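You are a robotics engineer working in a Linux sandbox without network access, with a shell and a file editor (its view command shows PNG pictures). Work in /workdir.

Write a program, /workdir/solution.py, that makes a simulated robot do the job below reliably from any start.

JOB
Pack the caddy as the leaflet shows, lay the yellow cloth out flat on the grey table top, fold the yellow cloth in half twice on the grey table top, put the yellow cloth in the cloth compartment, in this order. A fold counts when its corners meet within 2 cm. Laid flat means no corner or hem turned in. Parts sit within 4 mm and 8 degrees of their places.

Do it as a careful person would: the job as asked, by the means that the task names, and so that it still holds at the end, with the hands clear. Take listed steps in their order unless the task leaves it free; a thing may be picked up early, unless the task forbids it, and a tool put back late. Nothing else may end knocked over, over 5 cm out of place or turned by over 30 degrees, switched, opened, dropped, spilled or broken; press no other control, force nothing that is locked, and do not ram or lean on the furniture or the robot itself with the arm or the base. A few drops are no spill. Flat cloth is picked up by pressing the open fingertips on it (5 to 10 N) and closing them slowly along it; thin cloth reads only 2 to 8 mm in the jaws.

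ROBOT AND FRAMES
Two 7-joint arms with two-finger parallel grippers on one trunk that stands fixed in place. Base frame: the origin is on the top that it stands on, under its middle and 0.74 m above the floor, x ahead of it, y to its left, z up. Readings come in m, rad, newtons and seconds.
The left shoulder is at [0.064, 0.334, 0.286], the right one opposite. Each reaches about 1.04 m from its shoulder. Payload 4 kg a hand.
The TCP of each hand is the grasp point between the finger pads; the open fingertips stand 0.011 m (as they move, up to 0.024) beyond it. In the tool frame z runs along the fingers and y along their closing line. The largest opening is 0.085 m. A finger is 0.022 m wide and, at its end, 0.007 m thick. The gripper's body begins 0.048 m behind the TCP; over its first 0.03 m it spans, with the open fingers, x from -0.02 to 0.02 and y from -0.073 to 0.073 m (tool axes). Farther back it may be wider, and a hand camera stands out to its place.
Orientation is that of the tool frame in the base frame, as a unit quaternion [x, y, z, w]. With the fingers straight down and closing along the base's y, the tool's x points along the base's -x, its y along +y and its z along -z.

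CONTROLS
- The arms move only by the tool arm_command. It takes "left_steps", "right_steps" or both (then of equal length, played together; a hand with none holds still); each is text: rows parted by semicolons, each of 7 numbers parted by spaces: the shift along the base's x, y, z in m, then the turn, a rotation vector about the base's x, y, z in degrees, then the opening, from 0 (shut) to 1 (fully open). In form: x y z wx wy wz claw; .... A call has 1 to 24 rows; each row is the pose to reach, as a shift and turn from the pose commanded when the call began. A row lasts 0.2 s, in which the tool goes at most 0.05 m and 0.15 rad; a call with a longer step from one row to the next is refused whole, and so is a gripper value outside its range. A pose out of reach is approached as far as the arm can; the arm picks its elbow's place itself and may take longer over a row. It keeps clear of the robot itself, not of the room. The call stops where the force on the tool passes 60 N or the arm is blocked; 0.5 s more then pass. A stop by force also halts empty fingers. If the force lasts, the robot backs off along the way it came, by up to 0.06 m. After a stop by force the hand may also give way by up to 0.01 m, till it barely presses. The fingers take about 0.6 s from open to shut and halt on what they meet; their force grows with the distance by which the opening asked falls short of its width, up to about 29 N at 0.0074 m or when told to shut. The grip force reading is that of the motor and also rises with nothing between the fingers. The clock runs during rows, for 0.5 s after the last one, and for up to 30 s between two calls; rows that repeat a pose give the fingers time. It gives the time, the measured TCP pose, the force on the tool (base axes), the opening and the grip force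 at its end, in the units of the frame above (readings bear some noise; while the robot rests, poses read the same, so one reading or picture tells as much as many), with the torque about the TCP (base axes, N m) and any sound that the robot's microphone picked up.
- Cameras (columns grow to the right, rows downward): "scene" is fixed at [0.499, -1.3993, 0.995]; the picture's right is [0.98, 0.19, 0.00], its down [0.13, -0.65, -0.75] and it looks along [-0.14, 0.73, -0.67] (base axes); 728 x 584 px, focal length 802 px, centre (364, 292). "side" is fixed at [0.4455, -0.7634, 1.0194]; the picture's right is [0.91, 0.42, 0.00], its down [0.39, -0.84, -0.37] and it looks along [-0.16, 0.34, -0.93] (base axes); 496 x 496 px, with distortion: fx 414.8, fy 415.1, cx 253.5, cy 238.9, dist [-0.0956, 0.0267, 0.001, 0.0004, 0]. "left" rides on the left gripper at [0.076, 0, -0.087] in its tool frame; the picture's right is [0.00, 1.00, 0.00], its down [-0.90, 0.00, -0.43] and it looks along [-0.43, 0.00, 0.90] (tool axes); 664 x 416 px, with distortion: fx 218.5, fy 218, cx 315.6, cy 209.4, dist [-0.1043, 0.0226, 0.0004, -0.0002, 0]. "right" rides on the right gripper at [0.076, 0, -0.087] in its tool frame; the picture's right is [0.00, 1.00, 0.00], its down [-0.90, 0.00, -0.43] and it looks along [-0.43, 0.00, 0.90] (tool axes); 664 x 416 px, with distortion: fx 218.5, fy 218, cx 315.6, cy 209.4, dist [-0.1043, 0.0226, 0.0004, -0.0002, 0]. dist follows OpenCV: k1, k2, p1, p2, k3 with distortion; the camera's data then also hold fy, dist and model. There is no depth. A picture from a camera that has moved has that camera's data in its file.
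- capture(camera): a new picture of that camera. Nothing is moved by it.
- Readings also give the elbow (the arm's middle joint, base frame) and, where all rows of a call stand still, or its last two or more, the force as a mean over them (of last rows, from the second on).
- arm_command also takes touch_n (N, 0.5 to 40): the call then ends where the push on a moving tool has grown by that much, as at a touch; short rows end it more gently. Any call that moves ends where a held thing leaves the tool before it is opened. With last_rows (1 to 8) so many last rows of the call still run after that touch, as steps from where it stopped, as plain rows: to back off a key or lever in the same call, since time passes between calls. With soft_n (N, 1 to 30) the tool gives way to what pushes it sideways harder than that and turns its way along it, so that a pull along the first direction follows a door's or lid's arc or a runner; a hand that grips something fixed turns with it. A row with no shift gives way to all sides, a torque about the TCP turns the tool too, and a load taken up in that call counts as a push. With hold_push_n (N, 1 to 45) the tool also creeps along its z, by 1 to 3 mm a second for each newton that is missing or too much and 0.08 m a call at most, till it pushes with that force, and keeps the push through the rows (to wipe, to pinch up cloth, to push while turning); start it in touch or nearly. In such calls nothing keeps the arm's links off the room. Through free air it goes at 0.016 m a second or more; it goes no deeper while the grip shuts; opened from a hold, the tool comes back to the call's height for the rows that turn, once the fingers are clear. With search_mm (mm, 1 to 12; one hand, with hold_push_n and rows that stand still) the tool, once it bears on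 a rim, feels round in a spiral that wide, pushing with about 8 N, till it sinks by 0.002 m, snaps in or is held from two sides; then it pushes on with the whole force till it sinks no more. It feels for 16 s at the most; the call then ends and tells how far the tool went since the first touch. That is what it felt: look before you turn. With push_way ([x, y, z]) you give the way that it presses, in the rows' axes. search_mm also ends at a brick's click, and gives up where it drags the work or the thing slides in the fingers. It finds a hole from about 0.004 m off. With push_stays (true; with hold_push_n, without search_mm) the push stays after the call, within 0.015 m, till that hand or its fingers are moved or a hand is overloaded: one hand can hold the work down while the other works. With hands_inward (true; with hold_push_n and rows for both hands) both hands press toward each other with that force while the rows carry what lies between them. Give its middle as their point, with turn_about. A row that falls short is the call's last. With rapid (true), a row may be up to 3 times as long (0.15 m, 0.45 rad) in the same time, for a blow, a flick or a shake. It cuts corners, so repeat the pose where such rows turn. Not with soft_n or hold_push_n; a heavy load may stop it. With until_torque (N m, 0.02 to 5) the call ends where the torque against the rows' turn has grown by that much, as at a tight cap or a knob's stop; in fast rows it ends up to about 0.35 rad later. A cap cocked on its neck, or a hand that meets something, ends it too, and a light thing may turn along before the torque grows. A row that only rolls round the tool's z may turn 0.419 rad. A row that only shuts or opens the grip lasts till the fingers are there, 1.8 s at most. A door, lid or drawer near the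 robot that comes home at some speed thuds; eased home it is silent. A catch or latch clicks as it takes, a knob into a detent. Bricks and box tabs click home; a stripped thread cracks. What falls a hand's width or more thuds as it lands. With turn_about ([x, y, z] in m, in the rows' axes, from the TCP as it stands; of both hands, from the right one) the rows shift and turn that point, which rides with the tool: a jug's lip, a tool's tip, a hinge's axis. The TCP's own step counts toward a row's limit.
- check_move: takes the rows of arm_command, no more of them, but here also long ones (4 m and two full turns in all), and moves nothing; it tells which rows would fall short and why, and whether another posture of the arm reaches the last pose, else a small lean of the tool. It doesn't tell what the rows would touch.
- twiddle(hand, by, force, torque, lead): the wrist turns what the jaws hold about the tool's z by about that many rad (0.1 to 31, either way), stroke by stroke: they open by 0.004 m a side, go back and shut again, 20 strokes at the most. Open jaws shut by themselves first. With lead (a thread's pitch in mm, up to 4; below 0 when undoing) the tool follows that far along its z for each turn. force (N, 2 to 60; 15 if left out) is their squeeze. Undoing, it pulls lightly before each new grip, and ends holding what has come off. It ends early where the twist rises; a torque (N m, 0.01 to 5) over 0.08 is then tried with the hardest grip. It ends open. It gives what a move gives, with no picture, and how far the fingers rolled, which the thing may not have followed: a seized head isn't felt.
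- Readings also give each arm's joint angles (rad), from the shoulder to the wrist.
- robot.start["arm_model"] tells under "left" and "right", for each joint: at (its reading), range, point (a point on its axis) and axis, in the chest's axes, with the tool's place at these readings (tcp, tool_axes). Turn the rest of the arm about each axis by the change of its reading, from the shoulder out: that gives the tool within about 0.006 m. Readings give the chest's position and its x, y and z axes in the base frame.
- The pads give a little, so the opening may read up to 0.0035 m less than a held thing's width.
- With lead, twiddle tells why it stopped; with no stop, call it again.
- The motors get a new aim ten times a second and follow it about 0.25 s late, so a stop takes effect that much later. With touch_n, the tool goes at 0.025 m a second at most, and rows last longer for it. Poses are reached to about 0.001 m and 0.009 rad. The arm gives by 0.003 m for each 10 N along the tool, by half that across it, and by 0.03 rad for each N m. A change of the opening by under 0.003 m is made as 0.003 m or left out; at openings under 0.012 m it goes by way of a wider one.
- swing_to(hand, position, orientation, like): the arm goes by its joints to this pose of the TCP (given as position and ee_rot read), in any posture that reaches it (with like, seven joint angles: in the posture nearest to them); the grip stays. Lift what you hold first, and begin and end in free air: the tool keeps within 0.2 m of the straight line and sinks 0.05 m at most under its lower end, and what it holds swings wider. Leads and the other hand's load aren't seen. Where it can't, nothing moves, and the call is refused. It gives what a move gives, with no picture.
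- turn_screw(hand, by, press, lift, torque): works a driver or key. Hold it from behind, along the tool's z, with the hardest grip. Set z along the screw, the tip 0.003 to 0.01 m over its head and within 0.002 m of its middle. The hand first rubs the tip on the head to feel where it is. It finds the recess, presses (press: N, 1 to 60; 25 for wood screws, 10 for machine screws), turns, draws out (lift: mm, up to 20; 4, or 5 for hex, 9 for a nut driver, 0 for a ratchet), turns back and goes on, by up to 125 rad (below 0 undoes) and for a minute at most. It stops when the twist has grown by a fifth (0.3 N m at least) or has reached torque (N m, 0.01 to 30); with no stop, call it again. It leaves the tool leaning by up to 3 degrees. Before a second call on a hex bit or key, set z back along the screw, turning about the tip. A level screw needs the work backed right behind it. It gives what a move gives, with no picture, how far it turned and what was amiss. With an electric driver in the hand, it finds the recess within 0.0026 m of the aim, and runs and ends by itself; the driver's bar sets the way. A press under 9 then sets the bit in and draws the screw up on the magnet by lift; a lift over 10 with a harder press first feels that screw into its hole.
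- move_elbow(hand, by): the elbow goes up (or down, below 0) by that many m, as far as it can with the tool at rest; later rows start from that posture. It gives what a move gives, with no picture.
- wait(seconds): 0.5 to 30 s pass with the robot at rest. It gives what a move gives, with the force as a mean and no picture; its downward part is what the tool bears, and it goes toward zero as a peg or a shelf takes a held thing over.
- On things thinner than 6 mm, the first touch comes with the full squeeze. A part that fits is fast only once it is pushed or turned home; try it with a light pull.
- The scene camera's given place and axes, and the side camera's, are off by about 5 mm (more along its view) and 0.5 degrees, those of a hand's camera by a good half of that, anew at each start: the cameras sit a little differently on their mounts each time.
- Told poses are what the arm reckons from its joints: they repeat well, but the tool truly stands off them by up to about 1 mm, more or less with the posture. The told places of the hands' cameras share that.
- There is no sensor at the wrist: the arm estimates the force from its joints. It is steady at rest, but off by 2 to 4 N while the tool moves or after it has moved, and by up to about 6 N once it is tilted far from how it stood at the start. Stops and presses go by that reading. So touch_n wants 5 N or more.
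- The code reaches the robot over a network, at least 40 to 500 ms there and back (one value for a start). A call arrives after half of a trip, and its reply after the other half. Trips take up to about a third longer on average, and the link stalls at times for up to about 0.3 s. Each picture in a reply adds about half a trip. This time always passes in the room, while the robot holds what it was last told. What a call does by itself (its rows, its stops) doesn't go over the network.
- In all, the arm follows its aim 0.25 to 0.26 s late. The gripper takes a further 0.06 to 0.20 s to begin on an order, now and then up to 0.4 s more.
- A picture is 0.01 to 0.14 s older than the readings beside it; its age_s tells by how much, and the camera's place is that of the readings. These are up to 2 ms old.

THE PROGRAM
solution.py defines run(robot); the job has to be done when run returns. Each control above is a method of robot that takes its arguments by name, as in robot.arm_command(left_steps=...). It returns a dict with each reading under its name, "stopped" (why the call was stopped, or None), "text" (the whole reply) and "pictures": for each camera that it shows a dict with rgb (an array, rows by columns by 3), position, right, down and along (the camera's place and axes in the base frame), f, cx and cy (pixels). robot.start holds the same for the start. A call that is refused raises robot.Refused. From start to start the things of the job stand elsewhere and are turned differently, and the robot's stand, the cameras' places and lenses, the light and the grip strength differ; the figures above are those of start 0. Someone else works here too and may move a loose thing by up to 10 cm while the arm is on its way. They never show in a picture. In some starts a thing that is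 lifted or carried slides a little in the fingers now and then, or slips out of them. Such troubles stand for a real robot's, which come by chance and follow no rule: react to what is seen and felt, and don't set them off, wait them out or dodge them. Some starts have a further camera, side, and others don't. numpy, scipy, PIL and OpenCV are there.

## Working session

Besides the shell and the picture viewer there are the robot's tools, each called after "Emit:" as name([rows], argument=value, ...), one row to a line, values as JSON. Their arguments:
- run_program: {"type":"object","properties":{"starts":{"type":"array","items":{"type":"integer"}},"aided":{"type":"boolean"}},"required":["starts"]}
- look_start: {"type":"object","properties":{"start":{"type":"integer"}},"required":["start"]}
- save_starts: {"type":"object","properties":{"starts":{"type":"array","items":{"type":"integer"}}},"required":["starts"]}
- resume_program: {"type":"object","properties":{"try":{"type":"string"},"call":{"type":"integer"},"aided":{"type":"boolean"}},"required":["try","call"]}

Start 0 reads:
time: 0.0
left_position: [0.4535, -0.0752, 0.3425]
left_ee_rot: [0.0, 1.0, 0.0, 0.0]
left_wrist_force: [0.0, 0.0, 0.0]
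left_ft_torque: [0.0, 0.0, 0.0]
left_width: 0.0853
left_grip_force: 0.1
left_joint angles: [0.817, 0.641, 0.049, 0.84, -0.03, 1.662, 2.36]
left_elbow: [0.2361, 0.15, 0.623]
right_position: [0.1723, -0.661, 0.3352]
right_ee_rot: [0.0, 1.0, 0.0, 0.0]
right_wrist_force: [0.0, 0.0, 0.0]
right_ft_torque: [0.0, 0.0, 0.0]
right_width: 0.0853
right_grip_force: 0.1
right_joint angles: [-1.047, 0.094, 0.223, 1.67, -0.021, 1.381, -1.868]
right_elbow: [0.076, -0.3677, 0.7049]
chest position: [-0.0, 0.0, 0.2859]
chest axes: [[1.0, 0.0, 0.0], [0.0, 1.0, 0.0], [0.0, 0.0, 1.0]]
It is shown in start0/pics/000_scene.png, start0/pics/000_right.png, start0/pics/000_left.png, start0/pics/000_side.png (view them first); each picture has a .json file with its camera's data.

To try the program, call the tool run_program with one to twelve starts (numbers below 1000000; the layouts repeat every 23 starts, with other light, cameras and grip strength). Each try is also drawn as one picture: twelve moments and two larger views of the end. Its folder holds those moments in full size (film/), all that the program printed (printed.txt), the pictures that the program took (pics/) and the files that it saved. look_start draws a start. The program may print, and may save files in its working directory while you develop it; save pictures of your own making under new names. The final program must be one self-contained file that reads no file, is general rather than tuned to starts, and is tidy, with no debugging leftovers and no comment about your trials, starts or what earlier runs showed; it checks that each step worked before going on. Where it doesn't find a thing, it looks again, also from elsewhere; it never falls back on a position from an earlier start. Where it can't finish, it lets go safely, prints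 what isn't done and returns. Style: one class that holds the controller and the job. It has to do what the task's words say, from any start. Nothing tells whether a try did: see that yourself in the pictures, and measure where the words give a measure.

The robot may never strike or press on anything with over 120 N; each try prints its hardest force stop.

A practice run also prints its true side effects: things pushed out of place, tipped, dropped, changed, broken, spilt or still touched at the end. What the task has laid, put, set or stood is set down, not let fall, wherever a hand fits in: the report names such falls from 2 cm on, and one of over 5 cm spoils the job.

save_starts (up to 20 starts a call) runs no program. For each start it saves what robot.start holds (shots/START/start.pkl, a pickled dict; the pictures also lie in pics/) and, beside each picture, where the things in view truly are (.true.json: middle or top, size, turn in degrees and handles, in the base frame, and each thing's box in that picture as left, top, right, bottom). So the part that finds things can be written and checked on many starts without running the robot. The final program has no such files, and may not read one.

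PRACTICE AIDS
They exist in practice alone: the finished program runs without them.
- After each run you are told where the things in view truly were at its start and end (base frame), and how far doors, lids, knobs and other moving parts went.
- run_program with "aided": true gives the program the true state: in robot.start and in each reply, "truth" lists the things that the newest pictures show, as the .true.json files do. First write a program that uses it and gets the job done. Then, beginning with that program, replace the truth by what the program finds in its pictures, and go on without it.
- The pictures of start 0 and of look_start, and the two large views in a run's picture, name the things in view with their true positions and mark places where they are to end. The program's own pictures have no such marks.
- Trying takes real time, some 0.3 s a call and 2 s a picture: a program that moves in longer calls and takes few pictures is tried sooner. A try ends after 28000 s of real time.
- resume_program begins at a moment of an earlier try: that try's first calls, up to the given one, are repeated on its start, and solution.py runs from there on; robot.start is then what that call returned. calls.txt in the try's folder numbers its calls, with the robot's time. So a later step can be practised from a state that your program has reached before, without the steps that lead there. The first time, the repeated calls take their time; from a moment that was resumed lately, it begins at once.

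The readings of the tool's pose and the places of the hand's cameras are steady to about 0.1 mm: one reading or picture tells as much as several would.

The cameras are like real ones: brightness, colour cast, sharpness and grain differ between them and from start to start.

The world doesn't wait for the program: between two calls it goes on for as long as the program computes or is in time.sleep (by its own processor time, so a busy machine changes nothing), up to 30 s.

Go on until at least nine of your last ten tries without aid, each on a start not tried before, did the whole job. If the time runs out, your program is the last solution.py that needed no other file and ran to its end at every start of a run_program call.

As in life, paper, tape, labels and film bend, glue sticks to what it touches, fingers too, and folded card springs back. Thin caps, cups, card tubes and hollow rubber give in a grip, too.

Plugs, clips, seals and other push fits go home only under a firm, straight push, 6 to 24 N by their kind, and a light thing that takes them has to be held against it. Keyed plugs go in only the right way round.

```bash
cd /workdir; ls -laR . | head -50; for f in start0/pics/*.json; do echo $f; cat $f; echo; done; nproc; free -g; python3 -V; pip list 2>/dev/null
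```

```text
.:
total 16
drwxr-xr-x  4 agent agent 4096 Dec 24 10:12 .
drwxr-xr-x 22 root  root  4096 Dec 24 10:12 ..
drwxr-xr-x  2 agent agent 4096 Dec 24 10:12 pics
drwxr-xr-x  3 agent agent 4096 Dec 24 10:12 start0

./pics:
total 8
drwxr-xr-x 2 agent agent 4096 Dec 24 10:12 .
drwxr-xr-x 4 agent agent 4096 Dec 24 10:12 ..

./start0:
total 12
drwxr-xr-x 3 agent agent 4096 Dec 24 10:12 .
drwxr-xr-x 4 agent agent 4096 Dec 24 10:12 ..
drwxr-xr-x 2 agent agent 4096 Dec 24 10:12 pics

./start0/pics:
total 1680
drwxr-xr-x 2 agent agent   4096 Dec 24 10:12 .
drwxr-xr-x 3 agent agent   4096 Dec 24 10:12 ..
-rw-r--r-- 1 agent agent    270 Jan  1  1970 000_left.json
-rw-r--r-- 1 agent agent 369510 Jan  1  1970 000_left.png
-rw-r--r-- 1 agent agent    277 Jan  1  1970 000_right.json
-rw-r--r-- 1 agent agent 320202 Jan  1  1970 000_right.png
-rw-r--r-- 1 agent agent    195 Jan  1  1970 000_scene.json
-rw-r--r-- 1 agent agent 611054 Jan  1  1970 000_scene.png
-rw-r--r-- 1 agent agent    275 Jan  1  1970 000_side.json
-rw-r--r-- 1 agent agent 382474 Jan  1  1970 000_side.png
start0/pics/000_left.json
{"position": [0.3772, -0.0748, 0.429], "right": [0.0004, 1.0, -0.001], "down": [0.9019, 0.0, 0.4319], "along": [0.4319, -0.001, -0.9019], "f": 218.5, "cx": 315.6, "cy": 209.4, "fy": 218.0, "dist": [-0.1043, 0.0226, 0.0004, -0.0002, 0], "model": "radial", "age_s": 0.026}
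start0/pics/000_right.json
{"position": [0.0964, -0.6614, 0.4219], "right": [0.0005, 1.0, -0.0002], "down": [0.9025, -0.0003, 0.4307], "along": [0.4307, -0.0004, -0.9025], "f": 218.5, "cx": 315.6, "cy": 209.4, "fy": 218.0, "dist": [-0.1043, 0.0226, 0.0004, -0.0002, 0], "model": "radial", "age_s": 0.036}
start0/pics/000_scene.json
{"position": [0.499, -1.3993, 0.995], "right": [0.981, 0.1941, 0.0], "down": [0.1294, -0.6538, -0.7456], "along": [-0.1447, 0.7314, -0.6664], "f": 802.3, "cx": 364.0, "cy": 292.0, "age_s": 0.097}
start0/pics/000_side.json
{"position": [0.4455, -0.7634, 1.0194], "right": [0.9074, 0.4202, 0.0], "down": [0.3901, -0.8424, -0.3717], "along": [-0.1562, 0.3373, -0.9284], "f": 414.8, "cx": 253.5, "cy": 238.9, "fy": 415.1, "dist": [-0.0956, 0.0267, 0.001, 0.0004, 0], "model": "radial", "age_s": 0.075}
2
               total        used        free      shared  buff/cache   available
Mem:               3           0           3           0           0           3
Swap:              0           0           0
Python 3.13.15
```

View /workdir/start0/pics/000_scene.png

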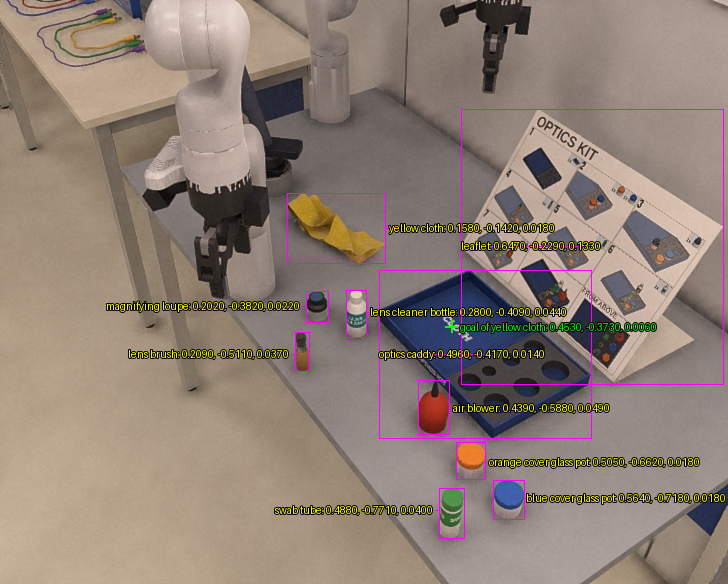

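View /workdir/start0/pics/000_side.png

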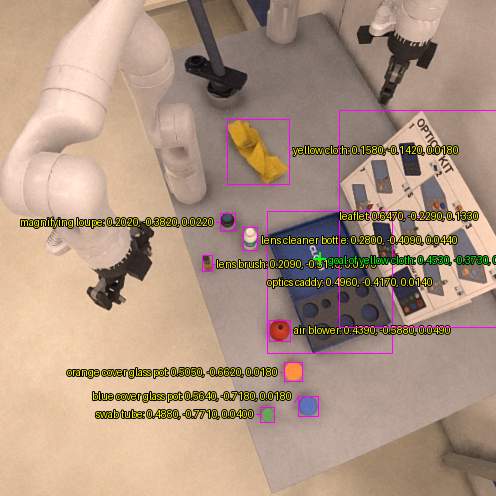

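View /workdir/start0/pics/000_left.png

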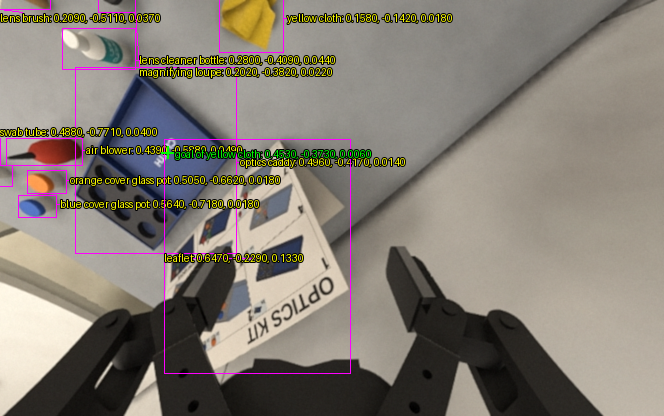

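View /workdir/start0/pics/000_right.png

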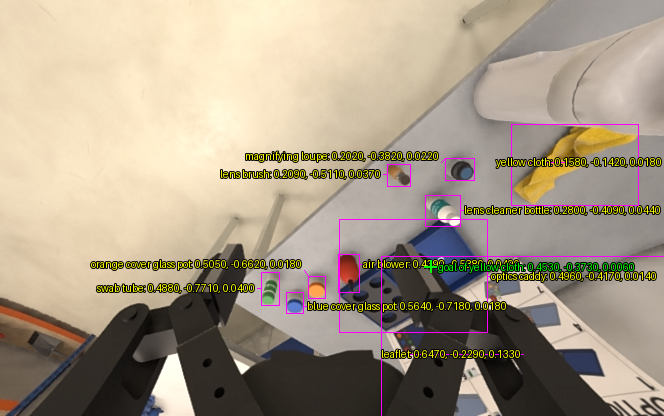

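Emit:
save_starts(starts=[0,1,2,3,4,5,6,7,8,9,10,11,12,13,14,15,16,17,18,19])

```text
shots/0: start.pkl, pics/000_scene.true.json, pics/000_right.true.json, pics/000_left.true.json, pics/000_side.true.json
shots/1: start.pkl, pics/000_scene.true.json, pics/000_right.true.json, pics/000_left.true.json, pics/000_side.true.json
shots/2: start.pkl, pics/000_scene.true.json, pics/000_right.true.json, pics/000_left.true.json, pics/000_side.true.json
shots/3: start.pkl, pics/000_scene.true.json, pics/000_right.true.json, pics/000_left.true.json, pics/000_side.true.json
shots/4: start.pkl, pics/000_scene.true.json, pics/000_right.true.json, pics/000_left.true.json, pics/000_side.true.json
shots/5: start.pkl, pics/000_scene.true.json, pics/000_right.true.json, pics/000_left.true.json, pics/000_side.true.json
shots/6: start.pkl, pics/000_scene.true.json, pics/000_right.true.json, pics/000_left.true.json, pics/000_side.true.json
shots/7: start.pkl, pics/000_scene.true.json, pics/000_right.true.json, pics/000_left.true.json, pics/000_side.true.json
shots/8: start.pkl, pics/000_scene.true.json, pics/000_right.true.json, pics/000_left.true.json, pics/000_side.true.json
shots/9: start.pkl, pics/000_scene.true.json, pics/000_right.true.json, pics/000_left.true.json, pics/000_side.true.json
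shots/10: start.pkl, pics/000_scene.true.json, pics/000_right.true.json, pics/000_left.true.json, pics/000_side.true.json
shots/11: start.pkl, pics/000_scene.true.json, pics/000_right.true.json, pics/000_left.true.json, pics/000_side.true.json
shots/12: start.pkl, pics/000_scene.true.json, pics/000_right.true.json, pics/000_left.true.json, pics/000_side.true.json
shots/13: start.pkl, pics/000_scene.true.json, pics/000_right.true.json, pics/000_left.true.json, pics/000_side.true.json
shots/14: start.pkl, pics/000_scene.true.json, pics/000_right.true.json, pics/000_left.true.json, pics/000_side.true.json
shots/15: start.pkl, pics/000_scene.true.json, pics/000_right.true.json, pics/000_left.true.json, pics/000_side.true.json
shots/16: start.pkl, pics/000_scene.true.json, pics/000_right.true.json, pics/000_left.true.json, pics/000_side.true.json
shots/17: start.pkl, pics/000_scene.true.json, pics/000_right.true.json, pics/000_left.true.json, pics/000_side.true.json
shots/18: start.pkl, pics/000_scene.true.json, pics/000_right.true.json, pics/000_left.true.json, pics/000_side.true.json
shots/19: start.pkl, pics/000_scene.true.json, pics/000_right.true.json, pics/000_left.true.json, pics/000_side.true.json
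```

```bash
cd /workdir; python3 -c "
import numpy, scipy, cv2, PIL
print(numpy.__version__, scipy.__version__, cv2.__version__, PIL.__version__)
"; python3 -c "import matplotlib" ; python3 -c "import torch"; python3 -c "import mujoco"; python3 -c "import sklearn"; which gcc g++ cc; ls shots; ls -R shots/0
```

```text
2.3.5 1.16.1 4.12.0 12.3.0
0
1
10
11
12
13
14
15
16
17
18
19
2
3
4
5
6
7
8
9
shots/0:
pics
start.pkl

shots/0/pics:
000_left.json
000_left.png
000_left.true.json
000_right.json
000_right.png
000_right.true.json
000_scene.json
000_scene.png
000_scene.true.json
000_side.json
000_side.png
000_side.true.jsonTraceback (most recent call last):
  File "<string>", line 1, in <module>
    import matplotlib
ModuleNotFoundError: No module named 'matplotlib'
Traceback (most recent call last):
  File "<string>", line 1, in <module>
    import torch
ModuleNotFoundError: No module named 'torch'
Traceback (most recent call last):
  File "<string>", line 1, in <module>
    import sklearn
ModuleNotFoundError: No module named 'sklearn'
which: no gcc in (/usr/local/sbin:/usr/local/bin:/usr/sbin:/usr/bin:/sbin:/bin)
which: no g++ in (/usr/local/sbin:/usr/local/bin:/usr/sbin:/usr/bin:/sbin:/bin)
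which: no cc in (/usr/local/sbin:/usr/local/bin:/usr/sbin:/usr/bin:/sbin:/bin)
```

```bash
cd /workdir; cat shots/0/pics/000_scene.true.json; echo; python3 -c "
import pickle
d=pickle.load(open('shots/0/start.pkl','rb'))
for k,v in d.items():
    if k=='pictures':
        for c,p in v.items(): print(c,{a:(b.shape if hasattr(b,'shape') and a=='rgb' else b) for a,b in p.items()})
    else: print(k,':',v)
"
```

```text
{"time_s": 0.0, "things": [{"name": "optics caddy", "centre": [0.496, -0.417, 0.014], "size": [0.316, 0.204, 0.028], "yaw": -46.0, "tilt": 0, "foot_top_z": [0.0, 0.028], "box": [379, 270, 591, 438]}, {"name": "air blower", "centre": [0.439, -0.588, 0.049], "size": [0.048, 0.048, 0.098], "yaw": -85.0, "tilt": 0, "foot_top_z": [0.0, 0.098], "box": [418, 380, 449, 434]}, {"name": "lens cleaner bottle", "centre": [0.28, -0.409, 0.044], "size": [0.034, 0.034, 0.088], "yaw": 97.0, "tilt": 0, "foot_top_z": [0.0, 0.088], "box": [346, 290, 366, 337]}, {"name": "swab tube", "centre": [0.488, -0.771, 0.04], "size": [0.029, 0.029, 0.08], "yaw": 165.0, "tilt": 0, "foot_top_z": [0.0, 0.08], "box": [439, 488, 464, 538]}, {"name": "lens brush", "centre": [0.209, -0.511, 0.037], "size": [0.022, 0.022, 0.074], "yaw": -151.0, "tilt": 0, "foot_top_z": [0.0, 0.074], "box": [295, 332, 309, 371]}, {"name": "magnifying loupe", "centre": [0.202, -0.382, 0.022], "size": [0.037, 0.037, 0.044], "yaw": -99.0, "tilt": 0, "foot_top_z": [0.0, 0.044], "box": [306, 291, 328, 322]}, {"name": "blue cover glass pot", "centre": [0.564, -0.718, 0.018], "size": [0.041, 0.041, 0.036], "yaw": -150.0, "tilt": 0, "foot_top_z": [0.0, 0.036], "box": [493, 480, 524, 519]}, {"name": "orange cover glass pot", "centre": [0.505, -0.662, 0.018], "size": [0.041, 0.041, 0.036], "yaw": 15.0, "tilt": 0, "foot_top_z":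 [0.0, 0.036], "box": [456, 442, 485, 479]}, {"name": "yellow cloth", "centre": [0.158, -0.142, 0.018], "corners": [[0.073, -0.114, 0.036], [0.247, -0.227, 0.001], [0.286, -0.155, 0.001], [0.109, -0.077, 0.014]], "top_z": 0.066, "own_corners": [[0.085, -0.124, 0.001], [0.147, -0.155, 0.001], [0.286, -0.155, 0.001], [0.166, -0.186, 0.015]], "lies_open": 0.2, "box": [287, 193, 385, 263]}, {"name": "grey table top", "top": [0.354, -0.212, 0.0], "size": [1.284, 0.684], "yaw": -45.0}, {"name": "cloth compartment", "top": [0.453, -0.373, 0.006], "size": [0.184, 0.196], "yaw": -46.0}, {"name": "leaflet", "centre": [0.647, -0.229, 0.133], "size": [0.42, 0.193, 0.265], "yaw": -47.0, "tilt": 0, "foot_top_z": [0.0, 0.265], "box": [461, 109, 723, 384]}]}
stopped : None
text : time: 0.0
left_position: [0.4535, -0.0752, 0.3425]
left_ee_rot: [0.0, 1.0, 0.0, 0.0]
left_wrist_force: [0.0, 0.0, 0.0]
left_ft_torque: [0.0, 0.0, 0.0]
left_width: 0.0853
left_grip_force: 0.1
left_joint angles: [0.817, 0.641, 0.049, 0.84, -0.03, 1.662, 2.36]
left_elbow: [0.2361, 0.15, 0.623]
right_position: [0.1723, -0.661, 0.3352]
right_ee_rot: [0.0, 1.0, 0.0, 0.0]
right_wrist_force: [0.0, 0.0, 0.0]
right_ft_torque: [0.0, 0.0, 0.0]
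right_width: 0.0853
right_grip_force: 0.1
right_joint angles: [-1.047, 0.094, 0.223, 1.67, -0.021, 1.381, -1.868]
right_elbow: [0.076, -0.3677, 0.7049]
chest position: [-0.0, 0.0, 0.2859]
chest axes: [[1.0, 0.0, 0.0], [0.0, 1.0, 0.0], [0.0, 0.0, 1.0]]
time : 0.0
left_position : [0.4535, -0.0752, 0.3425]
left_ee_rot : [0.0, 1.0, 0.0, 0.0]
left_wrist_force : [0.0, 0.0, 0.0]
left_ft_torque : [0.0, 0.0, 0.0]
left_width : 0.0853
left_grip_force : 0.1
left_joint angles : [0.817, 0.641, 0.049, 0.84, -0.03, 1.662, 2.36]
left_elbow : [0.2361, 0.15, 0.623]
right_position : [0.1723, -0.661, 0.3352]
right_ee_rot : [0.0, 1.0, 0.0, 0.0]
right_wrist_force : [0.0, 0.0, 0.0]
right_ft_torque : [0.0, 0.0, 0.0]
right_width : 0.0853
right_grip_force : 0.1
right_joint angles : [-1.047, 0.094, 0.223, 1.67, -0.021, 1.381, -1.868]
right_elbow : [0.076, -0.3677, 0.7049]
chest position : [-0.0, 0.0, 0.2859]
chest axes : [[1.0, 0.0, 0.0], [0.0, 1.0, 0.0], [0.0, 0.0, 1.0]]
scene {'position': array([ 0.499 , -1.3993,  0.995 ]), 'right': array([0.981 , 0.1941, 0.    ]), 'down': array([ 0.1294, -0.6538, -0.7456]), 'along': array([-0.1447,  0.7314, -0.6664]), 'f': 802.3, 'cx': 364.0, 'cy': 292.0, 'age_s': 0.097, 'rgb': (584, 728, 3)}
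right {'position': array([ 0.0964, -0.6614,  0.4219]), 'right': array([ 5.e-04,  1.e+00, -2.e-04]), 'down': array([ 9.025e-01, -3.000e-04,  4.307e-01]), 'along': array([ 4.307e-01, -4.000e-04, -9.025e-01]), 'f': 218.5, 'cx': 315.6, 'cy': 209.4, 'fy': 218.0, 'dist': array([-0.1043,  0.0226,  0.0004, -0.0002,  0.    ]), 'model': 'radial', 'age_s': 0.036, 'rgb': (416, 664, 3)}
left {'position': array([ 0.3772, -0.0748,  0.429 ]), 'right': array([ 4.e-04,  1.e+00, -1.e-03]), 'down': array([0.9019, 0.    , 0.4319]), 'along': array([ 0.4319, -0.001 , -0.9019]), 'f': 218.5, 'cx': 315.6, 'cy': 209.4, 'fy': 218.0, 'dist': array([-0.1043,  0.0226,  0.0004, -0.0002,  0.    ]), 'model': 'radial', 'age_s': 0.026, 'rgb': (416, 664, 3)}
side {'position': array([ 0.4455, -0.7634,  1.0194]), 'right': array([0.9074, 0.4202, 0.    ]), 'down': array([ 0.3901, -0.8424, -0.3717]), 'along': array([-0.1562,  0.3373, -0.9284]), 'f': 414.8, 'cx': 253.5, 'cy': 238.9, 'fy': 415.1, 'dist': array([-0.0956,  0.0267,  0.001 ,  0.0004,  0.    ]), 'model': 'radial', 'age_s': 0.075, 'rgb': (496, 496, 3)}
arm_model : {'left': {'at': [0.81751, 0.63984, 0.04869, 0.83898, -0.02897, 1.66225, 2.36021], 'range': [[-3.05433, 3.05433], [-2.19911, 2.19911], [-3.05433, 3.05433], [0.03491, 2.53073], [-3.05433, 3.05433], [-2.04204, 2.04204], [-3.05433, 3.05433]], 'point': [[0.06, 0.33, -0.1283], [0.0639, 0.3337, 0.0], [0.1545, 0.2464, 0.1688], [0.2359, 0.1502, 0.3374], [0.3788, -0.0004, 0.3564], [0.4536, -0.0748, 0.3662], [0.4536, -0.075, 0.1988]], 'axis': [[0.0, 0.0, -1.0], [0.7295, 0.684, 0.0], [0.4084, -0.4356, 0.8022], [0.7019, 0.7116, 0.0291], [0.707, -0.7011, 0.0923], [0.7041, 0.7101, 0.0003], [0.0009, -0.0005, -1.0]], 'slides': [False, False, False, False, False, False, False], 'tcp': [0.4537, -0.0751, 0.0567],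 'tool_axes': [[-1.0, -0.0001, -0.0009], [-0.0001, 1.0, -0.0005], [0.0009, -0.0005, -1.0]]}, 'right': {'at': [-1.04685, 0.09355, 0.22375, 1.67063, -0.02094, 1.37986, -1.8682], 'range': [[-3.05433, 3.05433], [-2.19911, 2.19911], [-3.05433, 3.05433], [0.03491, 2.53073], [-3.05433, 3.05433], [-2.04204, 2.04204], [-3.05433, 3.05433]], 'point': [[0.06, -0.33, -0.1283], [0.0553, -0.3327, 0.0], [0.0597, -0.3529, 0.2095], [0.0756, -0.368, 0.4188], [0.1416, -0.5618, 0.3791], [0.1722, -0.6612, 0.359], [0.1724, -0.6611, 0.1915]], 'axis': [[0.0, 0.0, 1.0], [0.8658, 0.5004, 0.0], [-0.0468, 0.0809, -0.9956], [0.9548, 0.2966, -0.0207], [-0.2875, 0.9387, 0.19], [0.9561, 0.2929, -0.0001], [0.0002, -0.0002, 1.0]], 'slides': [False, False, False, False, False, False, False], 'tcp': [0.1723, -0.6611, 0.0495], 'tool_axes': [[-1.0, 0.0001, 0.0002], [0.0001, 1.0, 0.0002], [-0.0002, 0.0002, -1.0]]}}
```

Emit:
save_starts(starts=[20,21,22,23,24,25,26,27,28,29,30,31,32,33,34,35,36,37,38,39])

```text
shots/20: start.pkl, pics/000_scene.true.json, pics/000_right.true.json, pics/000_left.true.json, pics/000_side.true.json
shots/21: start.pkl, pics/000_scene.true.json, pics/000_right.true.json, pics/000_left.true.json, pics/000_side.true.json
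shots/22: start.pkl, pics/000_scene.true.json, pics/000_right.true.json, pics/000_left.true.json, pics/000_side.true.json
shots/23: start.pkl, pics/000_scene.true.json, pics/000_right.true.json, pics/000_left.true.json, pics/000_side.true.json
shots/24: start.pkl, pics/000_scene.true.json, pics/000_right.true.json, pics/000_left.true.json, pics/000_side.true.json
shots/25: start.pkl, pics/000_scene.true.json, pics/000_right.true.json, pics/000_left.true.json, pics/000_side.true.json
shots/26: start.pkl, pics/000_scene.true.json, pics/000_right.true.json, pics/000_left.true.json, pics/000_side.true.json
shots/27: start.pkl, pics/000_scene.true.json, pics/000_right.true.json, pics/000_left.true.json, pics/000_side.true.json
shots/28: start.pkl, pics/000_scene.true.json, pics/000_right.true.json, pics/000_left.true.json, pics/000_side.true.json
shots/29: start.pkl, pics/000_scene.true.json, pics/000_right.true.json, pics/000_left.true.json, pics/000_side.true.json
shots/30: start.pkl, pics/000_scene.true.json, pics/000_right.true.json, pics/000_left.true.json, pics/000_side.true.json
shots/31: start.pkl, pics/000_scene.true.json, pics/000_right.true.json, pics/000_left.true.json, pics/000_side.true.json
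shots/32: start.pkl, pics/000_scene.true.json, pics/000_right.true.json, pics/000_left.true.json, pics/000_side.true.json
shots/33: start.pkl, pics/000_scene.true.json, pics/000_right.true.json, pics/000_left.true.json, pics/000_side.true.json
shots/34: start.pkl, pics/000_scene.true.json, pics/000_right.true.json, pics/000_left.true.json, pics/000_side.true.json
shots/35: start.pkl, pics/000_scene.true.json, pics/000_right.true.json, pics/000_left.true.json, pics/000_side.true.json
shots/36: start.pkl, pics/000_scene.true.json, pics/000_right.true.json, pics/000_left.true.json, pics/000_side.true.json
shots/37: start.pkl, pics/000_scene.true.json, pics/000_right.true.json, pics/000_left.true.json, pics/000_side.true.json
shots/38: start.pkl, pics/000_scene.true.json, pics/000_right.true.json, pics/000_left.true.json, pics/000_side.true.json
shots/39: start.pkl, pics/000_scene.true.json, pics/000_right.true.json, pics/000_left.true.json, pics/000_side.true.json
```

```bash
cd /workdir; mkdir -p v; cat > mont.py <<'E'
import sys, numpy as np, cv2, pickle
def montage(ims, cols, labels=None, w=None):
    H=max(i.shape[0] for i in ims); W=max(i.shape[1] for i in ims)
    rows=(len(ims)+cols-1)//cols
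    out=np.zeros((rows*H,cols*W,3),np.uint8)
    for k,i in enumerate(ims):
        if i.ndim==2: i=np.dstack([i]*3)
        r,c=divmod(k,cols); out[r*H:r*H+i.shape[0],c*W:c*W+i.shape[1]]=i
        if labels is not None: cv2.putText(out,str(labels[k]),(c*W+5,r*H+20),0,0.7,(255,0,0),2)
    if w: out=cv2.resize(out,(w,int(out.shape[0]*w/out.shape[1])),interpolation=cv2.INTER_AREA)
    return out
def save(p,im): cv2.imwrite(p,im[...,::-1] if im.ndim==3 else im)
def load(s): return pickle.load(open(f'shots/{s}/start.pkl','rb'))
E
python3 -c "
from mont import *
for a in (0,12):
    ss=list(range(a,a+12))
    save(f'v/sc{a}.png',montage([cv2.resize(load(s)['pictures']['scene']['rgb'],(520,416),interpolation=cv2.INTER_AREA) for s in ss],4,ss))
import json
for s in range(40):
    d=load(s); T={}
    for c in d['pictures']:
        for t in json.load(open(f'shots/{s}/pics/000_{c}.true.json'))['things']: T[t['name']]=t
    p=d['pictures']['scene']
    print(s,len(T),np.round(p['position'],2),p['rgb'].shape[:2],p['f'],'tab',T['grey table top']['top'],T['grey table top']['size'],T['grey table top']['yaw'],'cad',T['optics caddy']['centre'][:2],T['optics caddy']['yaw'],'cl',T['yellow cloth']['centre'][:2],T['yellow cloth']['lies_open'],T['yellow cloth']['top_z'])
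"
```

```text
0 12 [ 0.5 -1.4  1. ] (584, 728) 802.3 tab [0.354, -0.212, 0.0] [1.284, 0.684] -45.0 cad [0.496, -0.417] -46.0 cl [0.158, -0.142] 0.2 0.066
1 12 [ 0.45 -1.12  0.84] (584, 728) 593.5 tab [0.354, -0.212, 0.0] [1.284, 0.684] -45.0 cad [0.478, -0.413] -44.0 cl [0.204, -0.168] 0.21 0.064
2 12 [ 0.65 -1.2   0.67] (584, 728) 689.5 tab [0.354, -0.212, 0.0] [1.284, 0.684] -45.0 cad [0.52, -0.48] -46.0 cl [0.078, -0.177] 0.23 0.056
3 12 [ 0.53 -1.24  0.61] (584, 728) 717.3 tab [0.354, -0.212, 0.0] [1.284, 0.684] -45.0 cad [0.528, -0.461] -39.0 cl [0.17, -0.186] 0.23 0.062
4 12 [ 0.44 -1.46  0.91] (584, 728) 802.3 tab [0.354, -0.212, 0.0] [1.284, 0.684] -45.0 cad [0.51, -0.428] -43.0 cl [0.179, -0.233] 0.24 0.058
5 12 [ 0.46 -1.1   0.79] (584, 728) 586.1 tab [0.354, -0.212, 0.0] [1.284, 0.684] -45.0 cad [0.548, -0.486] 133.0 cl [0.17, -0.23] 0.23 0.052
6 12 [ 0.65 -1.39  0.96] (584, 728) 802.3 tab [0.354, -0.212, 0.0] [1.284, 0.684] -45.0 cad [0.532, -0.46] -45.0 cl [0.118, -0.204] 0.21 0.059
7 12 [ 0.26 -0.98  0.87] (584, 728) 669.0 tab [0.354, -0.212, 0.0] [1.284, 0.684] -45.0 cad [0.519, -0.446] -46.0 cl [0.169, -0.144] 0.22 0.06
8 12 [ 0.46 -1.22  0.68] (584, 728) 747.3 tab [0.354, -0.212, 0.0] [1.284, 0.684] -45.0 cad [0.501, -0.44] -47.0 cl [0.145, -0.167] 0.19 0.057
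9 12 [ 0.95 -0.7   0.76] (584, 728) 587.6 tab [0.354, -0.212, 0.0] [1.284, 0.684] -45.0 cad [0.518, -0.438] -48.0 cl [0.143, -0.167] 0.21 0.059
10 12 [ 0.67 -1.14  0.68] (584, 728) 636.4 tab [0.354, -0.212, 0.0] [1.284, 0.684] -45.0 cad [0.411, -0.376] -43.0 cl [0.145, -0.157] 0.22 0.062
11 12 [ 0.72 -1.45  0.89] (584, 728) 802.3 tab [0.354, -0.212, 0.0] [1.284, 0.684] -45.0 cad [0.477, -0.429] -43.0 cl [0.16, -0.147] 0.19 0.065
12 12 [ 0.39 -1.56  1.39] (584, 728) 802.3 tab [0.354, -0.212, 0.0] [1.284, 0.684] -45.0 cad [0.52, -0.439] -47.0 cl [0.196, -0.173] 0.2 0.065
13 12 [ 0.46 -1.54  0.86] (584, 728) 802.3 tab [0.354, -0.212, 0.0] [1.284, 0.684] -45.0 cad [0.505, -0.438] -50.0 cl [0.14, -0.243] 0.21 0.056
14 12 [ 0.66 -1.74  1.16] (584, 728) 802.3 tab [0.354, -0.212, 0.0] [1.284, 0.684] -45.0 cad [0.485, -0.4] -44.0 cl [0.192, -0.175] 0.21 0.056
15 12 [ 0.38 -1.19  0.66] (584, 728) 675.1 tab [0.354, -0.212, 0.0] [1.284, 0.684] -45.0 cad [0.517, -0.444] -45.0 cl [0.19, -0.188] 0.18 0.062
16 12 [ 0.55 -1.73  1.1 ] (584, 728) 802.3 tab [0.354, -0.212, 0.0] [1.284, 0.684] -45.0 cad [0.473, -0.422] -40.0 cl [0.126, -0.145] 0.23 0.065
17 12 [ 0.12 -1.54  1.35] (584, 728) 802.3 tab [0.318, -0.177, 0.0] [1.284, 0.684] -45.0 cad [0.545, -0.496] 137.0 cl [0.131, -0.12] 0.19 0.066
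18 12 [ 0.47 -1.02  0.88] (584, 728) 560.2 tab [0.354, -0.212, 0.0] [1.284, 0.684] -45.0 cad [0.475, -0.41] -45.0 cl [0.185, -0.227] 0.21 0.067
19 12 [ 0.52 -1.56  0.83] (584, 728) 802.3 tab [0.354, -0.212, 0.0] [1.284, 0.684] -45.0 cad [0.508, -0.435] 135.0 cl [0.108, -0.178] 0.22 0.065
20 12 [ 0.55 -1.18  0.65] (584, 728) 647.0 tab [0.354, -0.212, 0.0] [1.284, 0.684] -45.0 cad [0.524, -0.461] -42.0 cl [0.136, -0.133] 0.24 0.056
21 12 [ 0.61 -0.94  0.81] (584, 728) 613.0 tab [0.354, -0.212, 0.0] [1.284, 0.684] -45.0 cad [0.461, -0.388] -41.0 cl [0.12, -0.198] 0.22 0.064
22 12 [ 0.62 -1.    0.85] (584, 728) 612.5 tab [0.354, -0.212, 0.0] [1.284, 0.684] -45.0 cad [0.485, -0.423] -50.0 cl [0.165, -0.224] 0.19 0.06
23 12 [ 0.74 -1.82  0.98] (584, 728) 802.3 tab [0.354, -0.212, 0.0] [1.284, 0.684] -45.0 cad [0.496, -0.417] -46.0 cl [0.158, -0.142] 0.2 0.066
24 12 [ 0.35 -1.13  0.74] (584, 728) 588.2 tab [0.354, -0.212, 0.0] [1.284, 0.684] -45.0 cad [0.478, -0.413] -44.0 cl [0.204, -0.168] 0.21 0.064
25 12 [ 0.55 -1.07  0.87] (584, 728) 637.4 tab [0.354, -0.212, 0.0] [1.284, 0.684] -45.0 cad [0.52, -0.48] -46.0 cl [0.078, -0.177] 0.23 0.056
26 12 [ 0.76 -1.34  0.95] (584, 728) 802.3 tab [0.354, -0.212, 0.0] [1.284, 0.684] -45.0 cad [0.528, -0.461] -39.0 cl [0.17, -0.186] 0.23 0.062
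27 12 [ 0.45 -1.7   1.26] (584, 728) 802.3 tab [0.354, -0.212, 0.0] [1.284, 0.684] -45.0 cad [0.51, -0.428] -43.0 cl [0.179, -0.233] 0.24 0.058
28 12 [ 0.57 -0.96  0.9 ] (584, 728) 550.4 tab [0.354, -0.212, 0.0] [1.284, 0.684] -45.0 cad [0.548, -0.486] 133.0 cl [0.17, -0.23] 0.23 0.052
29 12 [ 0.66 -1.5   0.77] (584, 728) 802.3 tab [0.354, -0.212, 0.0] [1.284, 0.684] -45.0 cad [0.532, -0.46] -45.0 cl [0.118, -0.204] 0.21 0.059
30 12 [ 0.52 -1.04  0.76] (584, 728) 651.6 tab [0.354, -0.212, 0.0] [1.284, 0.684] -45.0 cad [0.519, -0.446] -46.0 cl [0.169, -0.144] 0.22 0.06
31 12 [ 0.54 -1.26  1.1 ] (584, 728) 802.3 tab [0.354, -0.212, 0.0] [1.284, 0.684] -45.0 cad [0.501, -0.44] -47.0 cl [0.145, -0.167] 0.19 0.057
32 12 [ 0.42 -1.15  0.66] (584, 728) 632.6 tab [0.354, -0.212, 0.0] [1.284, 0.684] -45.0 cad [0.518, -0.438] -48.0 cl [0.143, -0.167] 0.21 0.059
33 12 [ 0.69 -1.16  0.69] (584, 728) 656.4 tab [0.354, -0.212, 0.0] [1.284, 0.684] -45.0 cad [0.411, -0.376] -43.0 cl [0.145, -0.157] 0.22 0.062
34 12 [ 0.48 -0.99  0.9 ] (584, 728) 587.2 tab [0.354, -0.212, 0.0] [1.284, 0.684] -45.0 cad [0.477, -0.429] -43.0 cl [0.16, -0.147] 0.19 0.065
35 12 [ 0.58 -1.2   0.6 ] (584, 728) 717.7 tab [0.354, -0.212, 0.0] [1.284, 0.684] -45.0 cad [0.52, -0.439] -47.0 cl [0.196, -0.173] 0.2 0.065
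36 12 [ 0.57 -1.52  1.42] (584, 728) 802.3 tab [0.354, -0.212, 0.0] [1.284, 0.684] -45.0 cad [0.505, -0.438] -50.0 cl [0.14, -0.243] 0.21 0.056
37 12 [ 0.74 -1.45  0.82] (584, 728) 802.3 tab [0.354, -0.212, 0.0] [1.284, 0.684] -45.0 cad [0.485, -0.4] -44.0 cl [0.192, -0.175] 0.21 0.056
38 12 [ 0.46 -1.16  0.7 ] (584, 728) 637.6 tab [0.354, -0.212, 0.0] [1.284, 0.684] -45.0 cad [0.517, -0.444] -45.0 cl [0.19, -0.188] 0.18 0.062
39 12 [ 0.53 -1.38  1.47] (584, 728) 802.3 tab [0.354, -0.212, 0.0] [1.284, 0.684] -45.0 cad [0.473, -0.422] -40.0 cl [0.126, -0.145] 0.23 0.065
```

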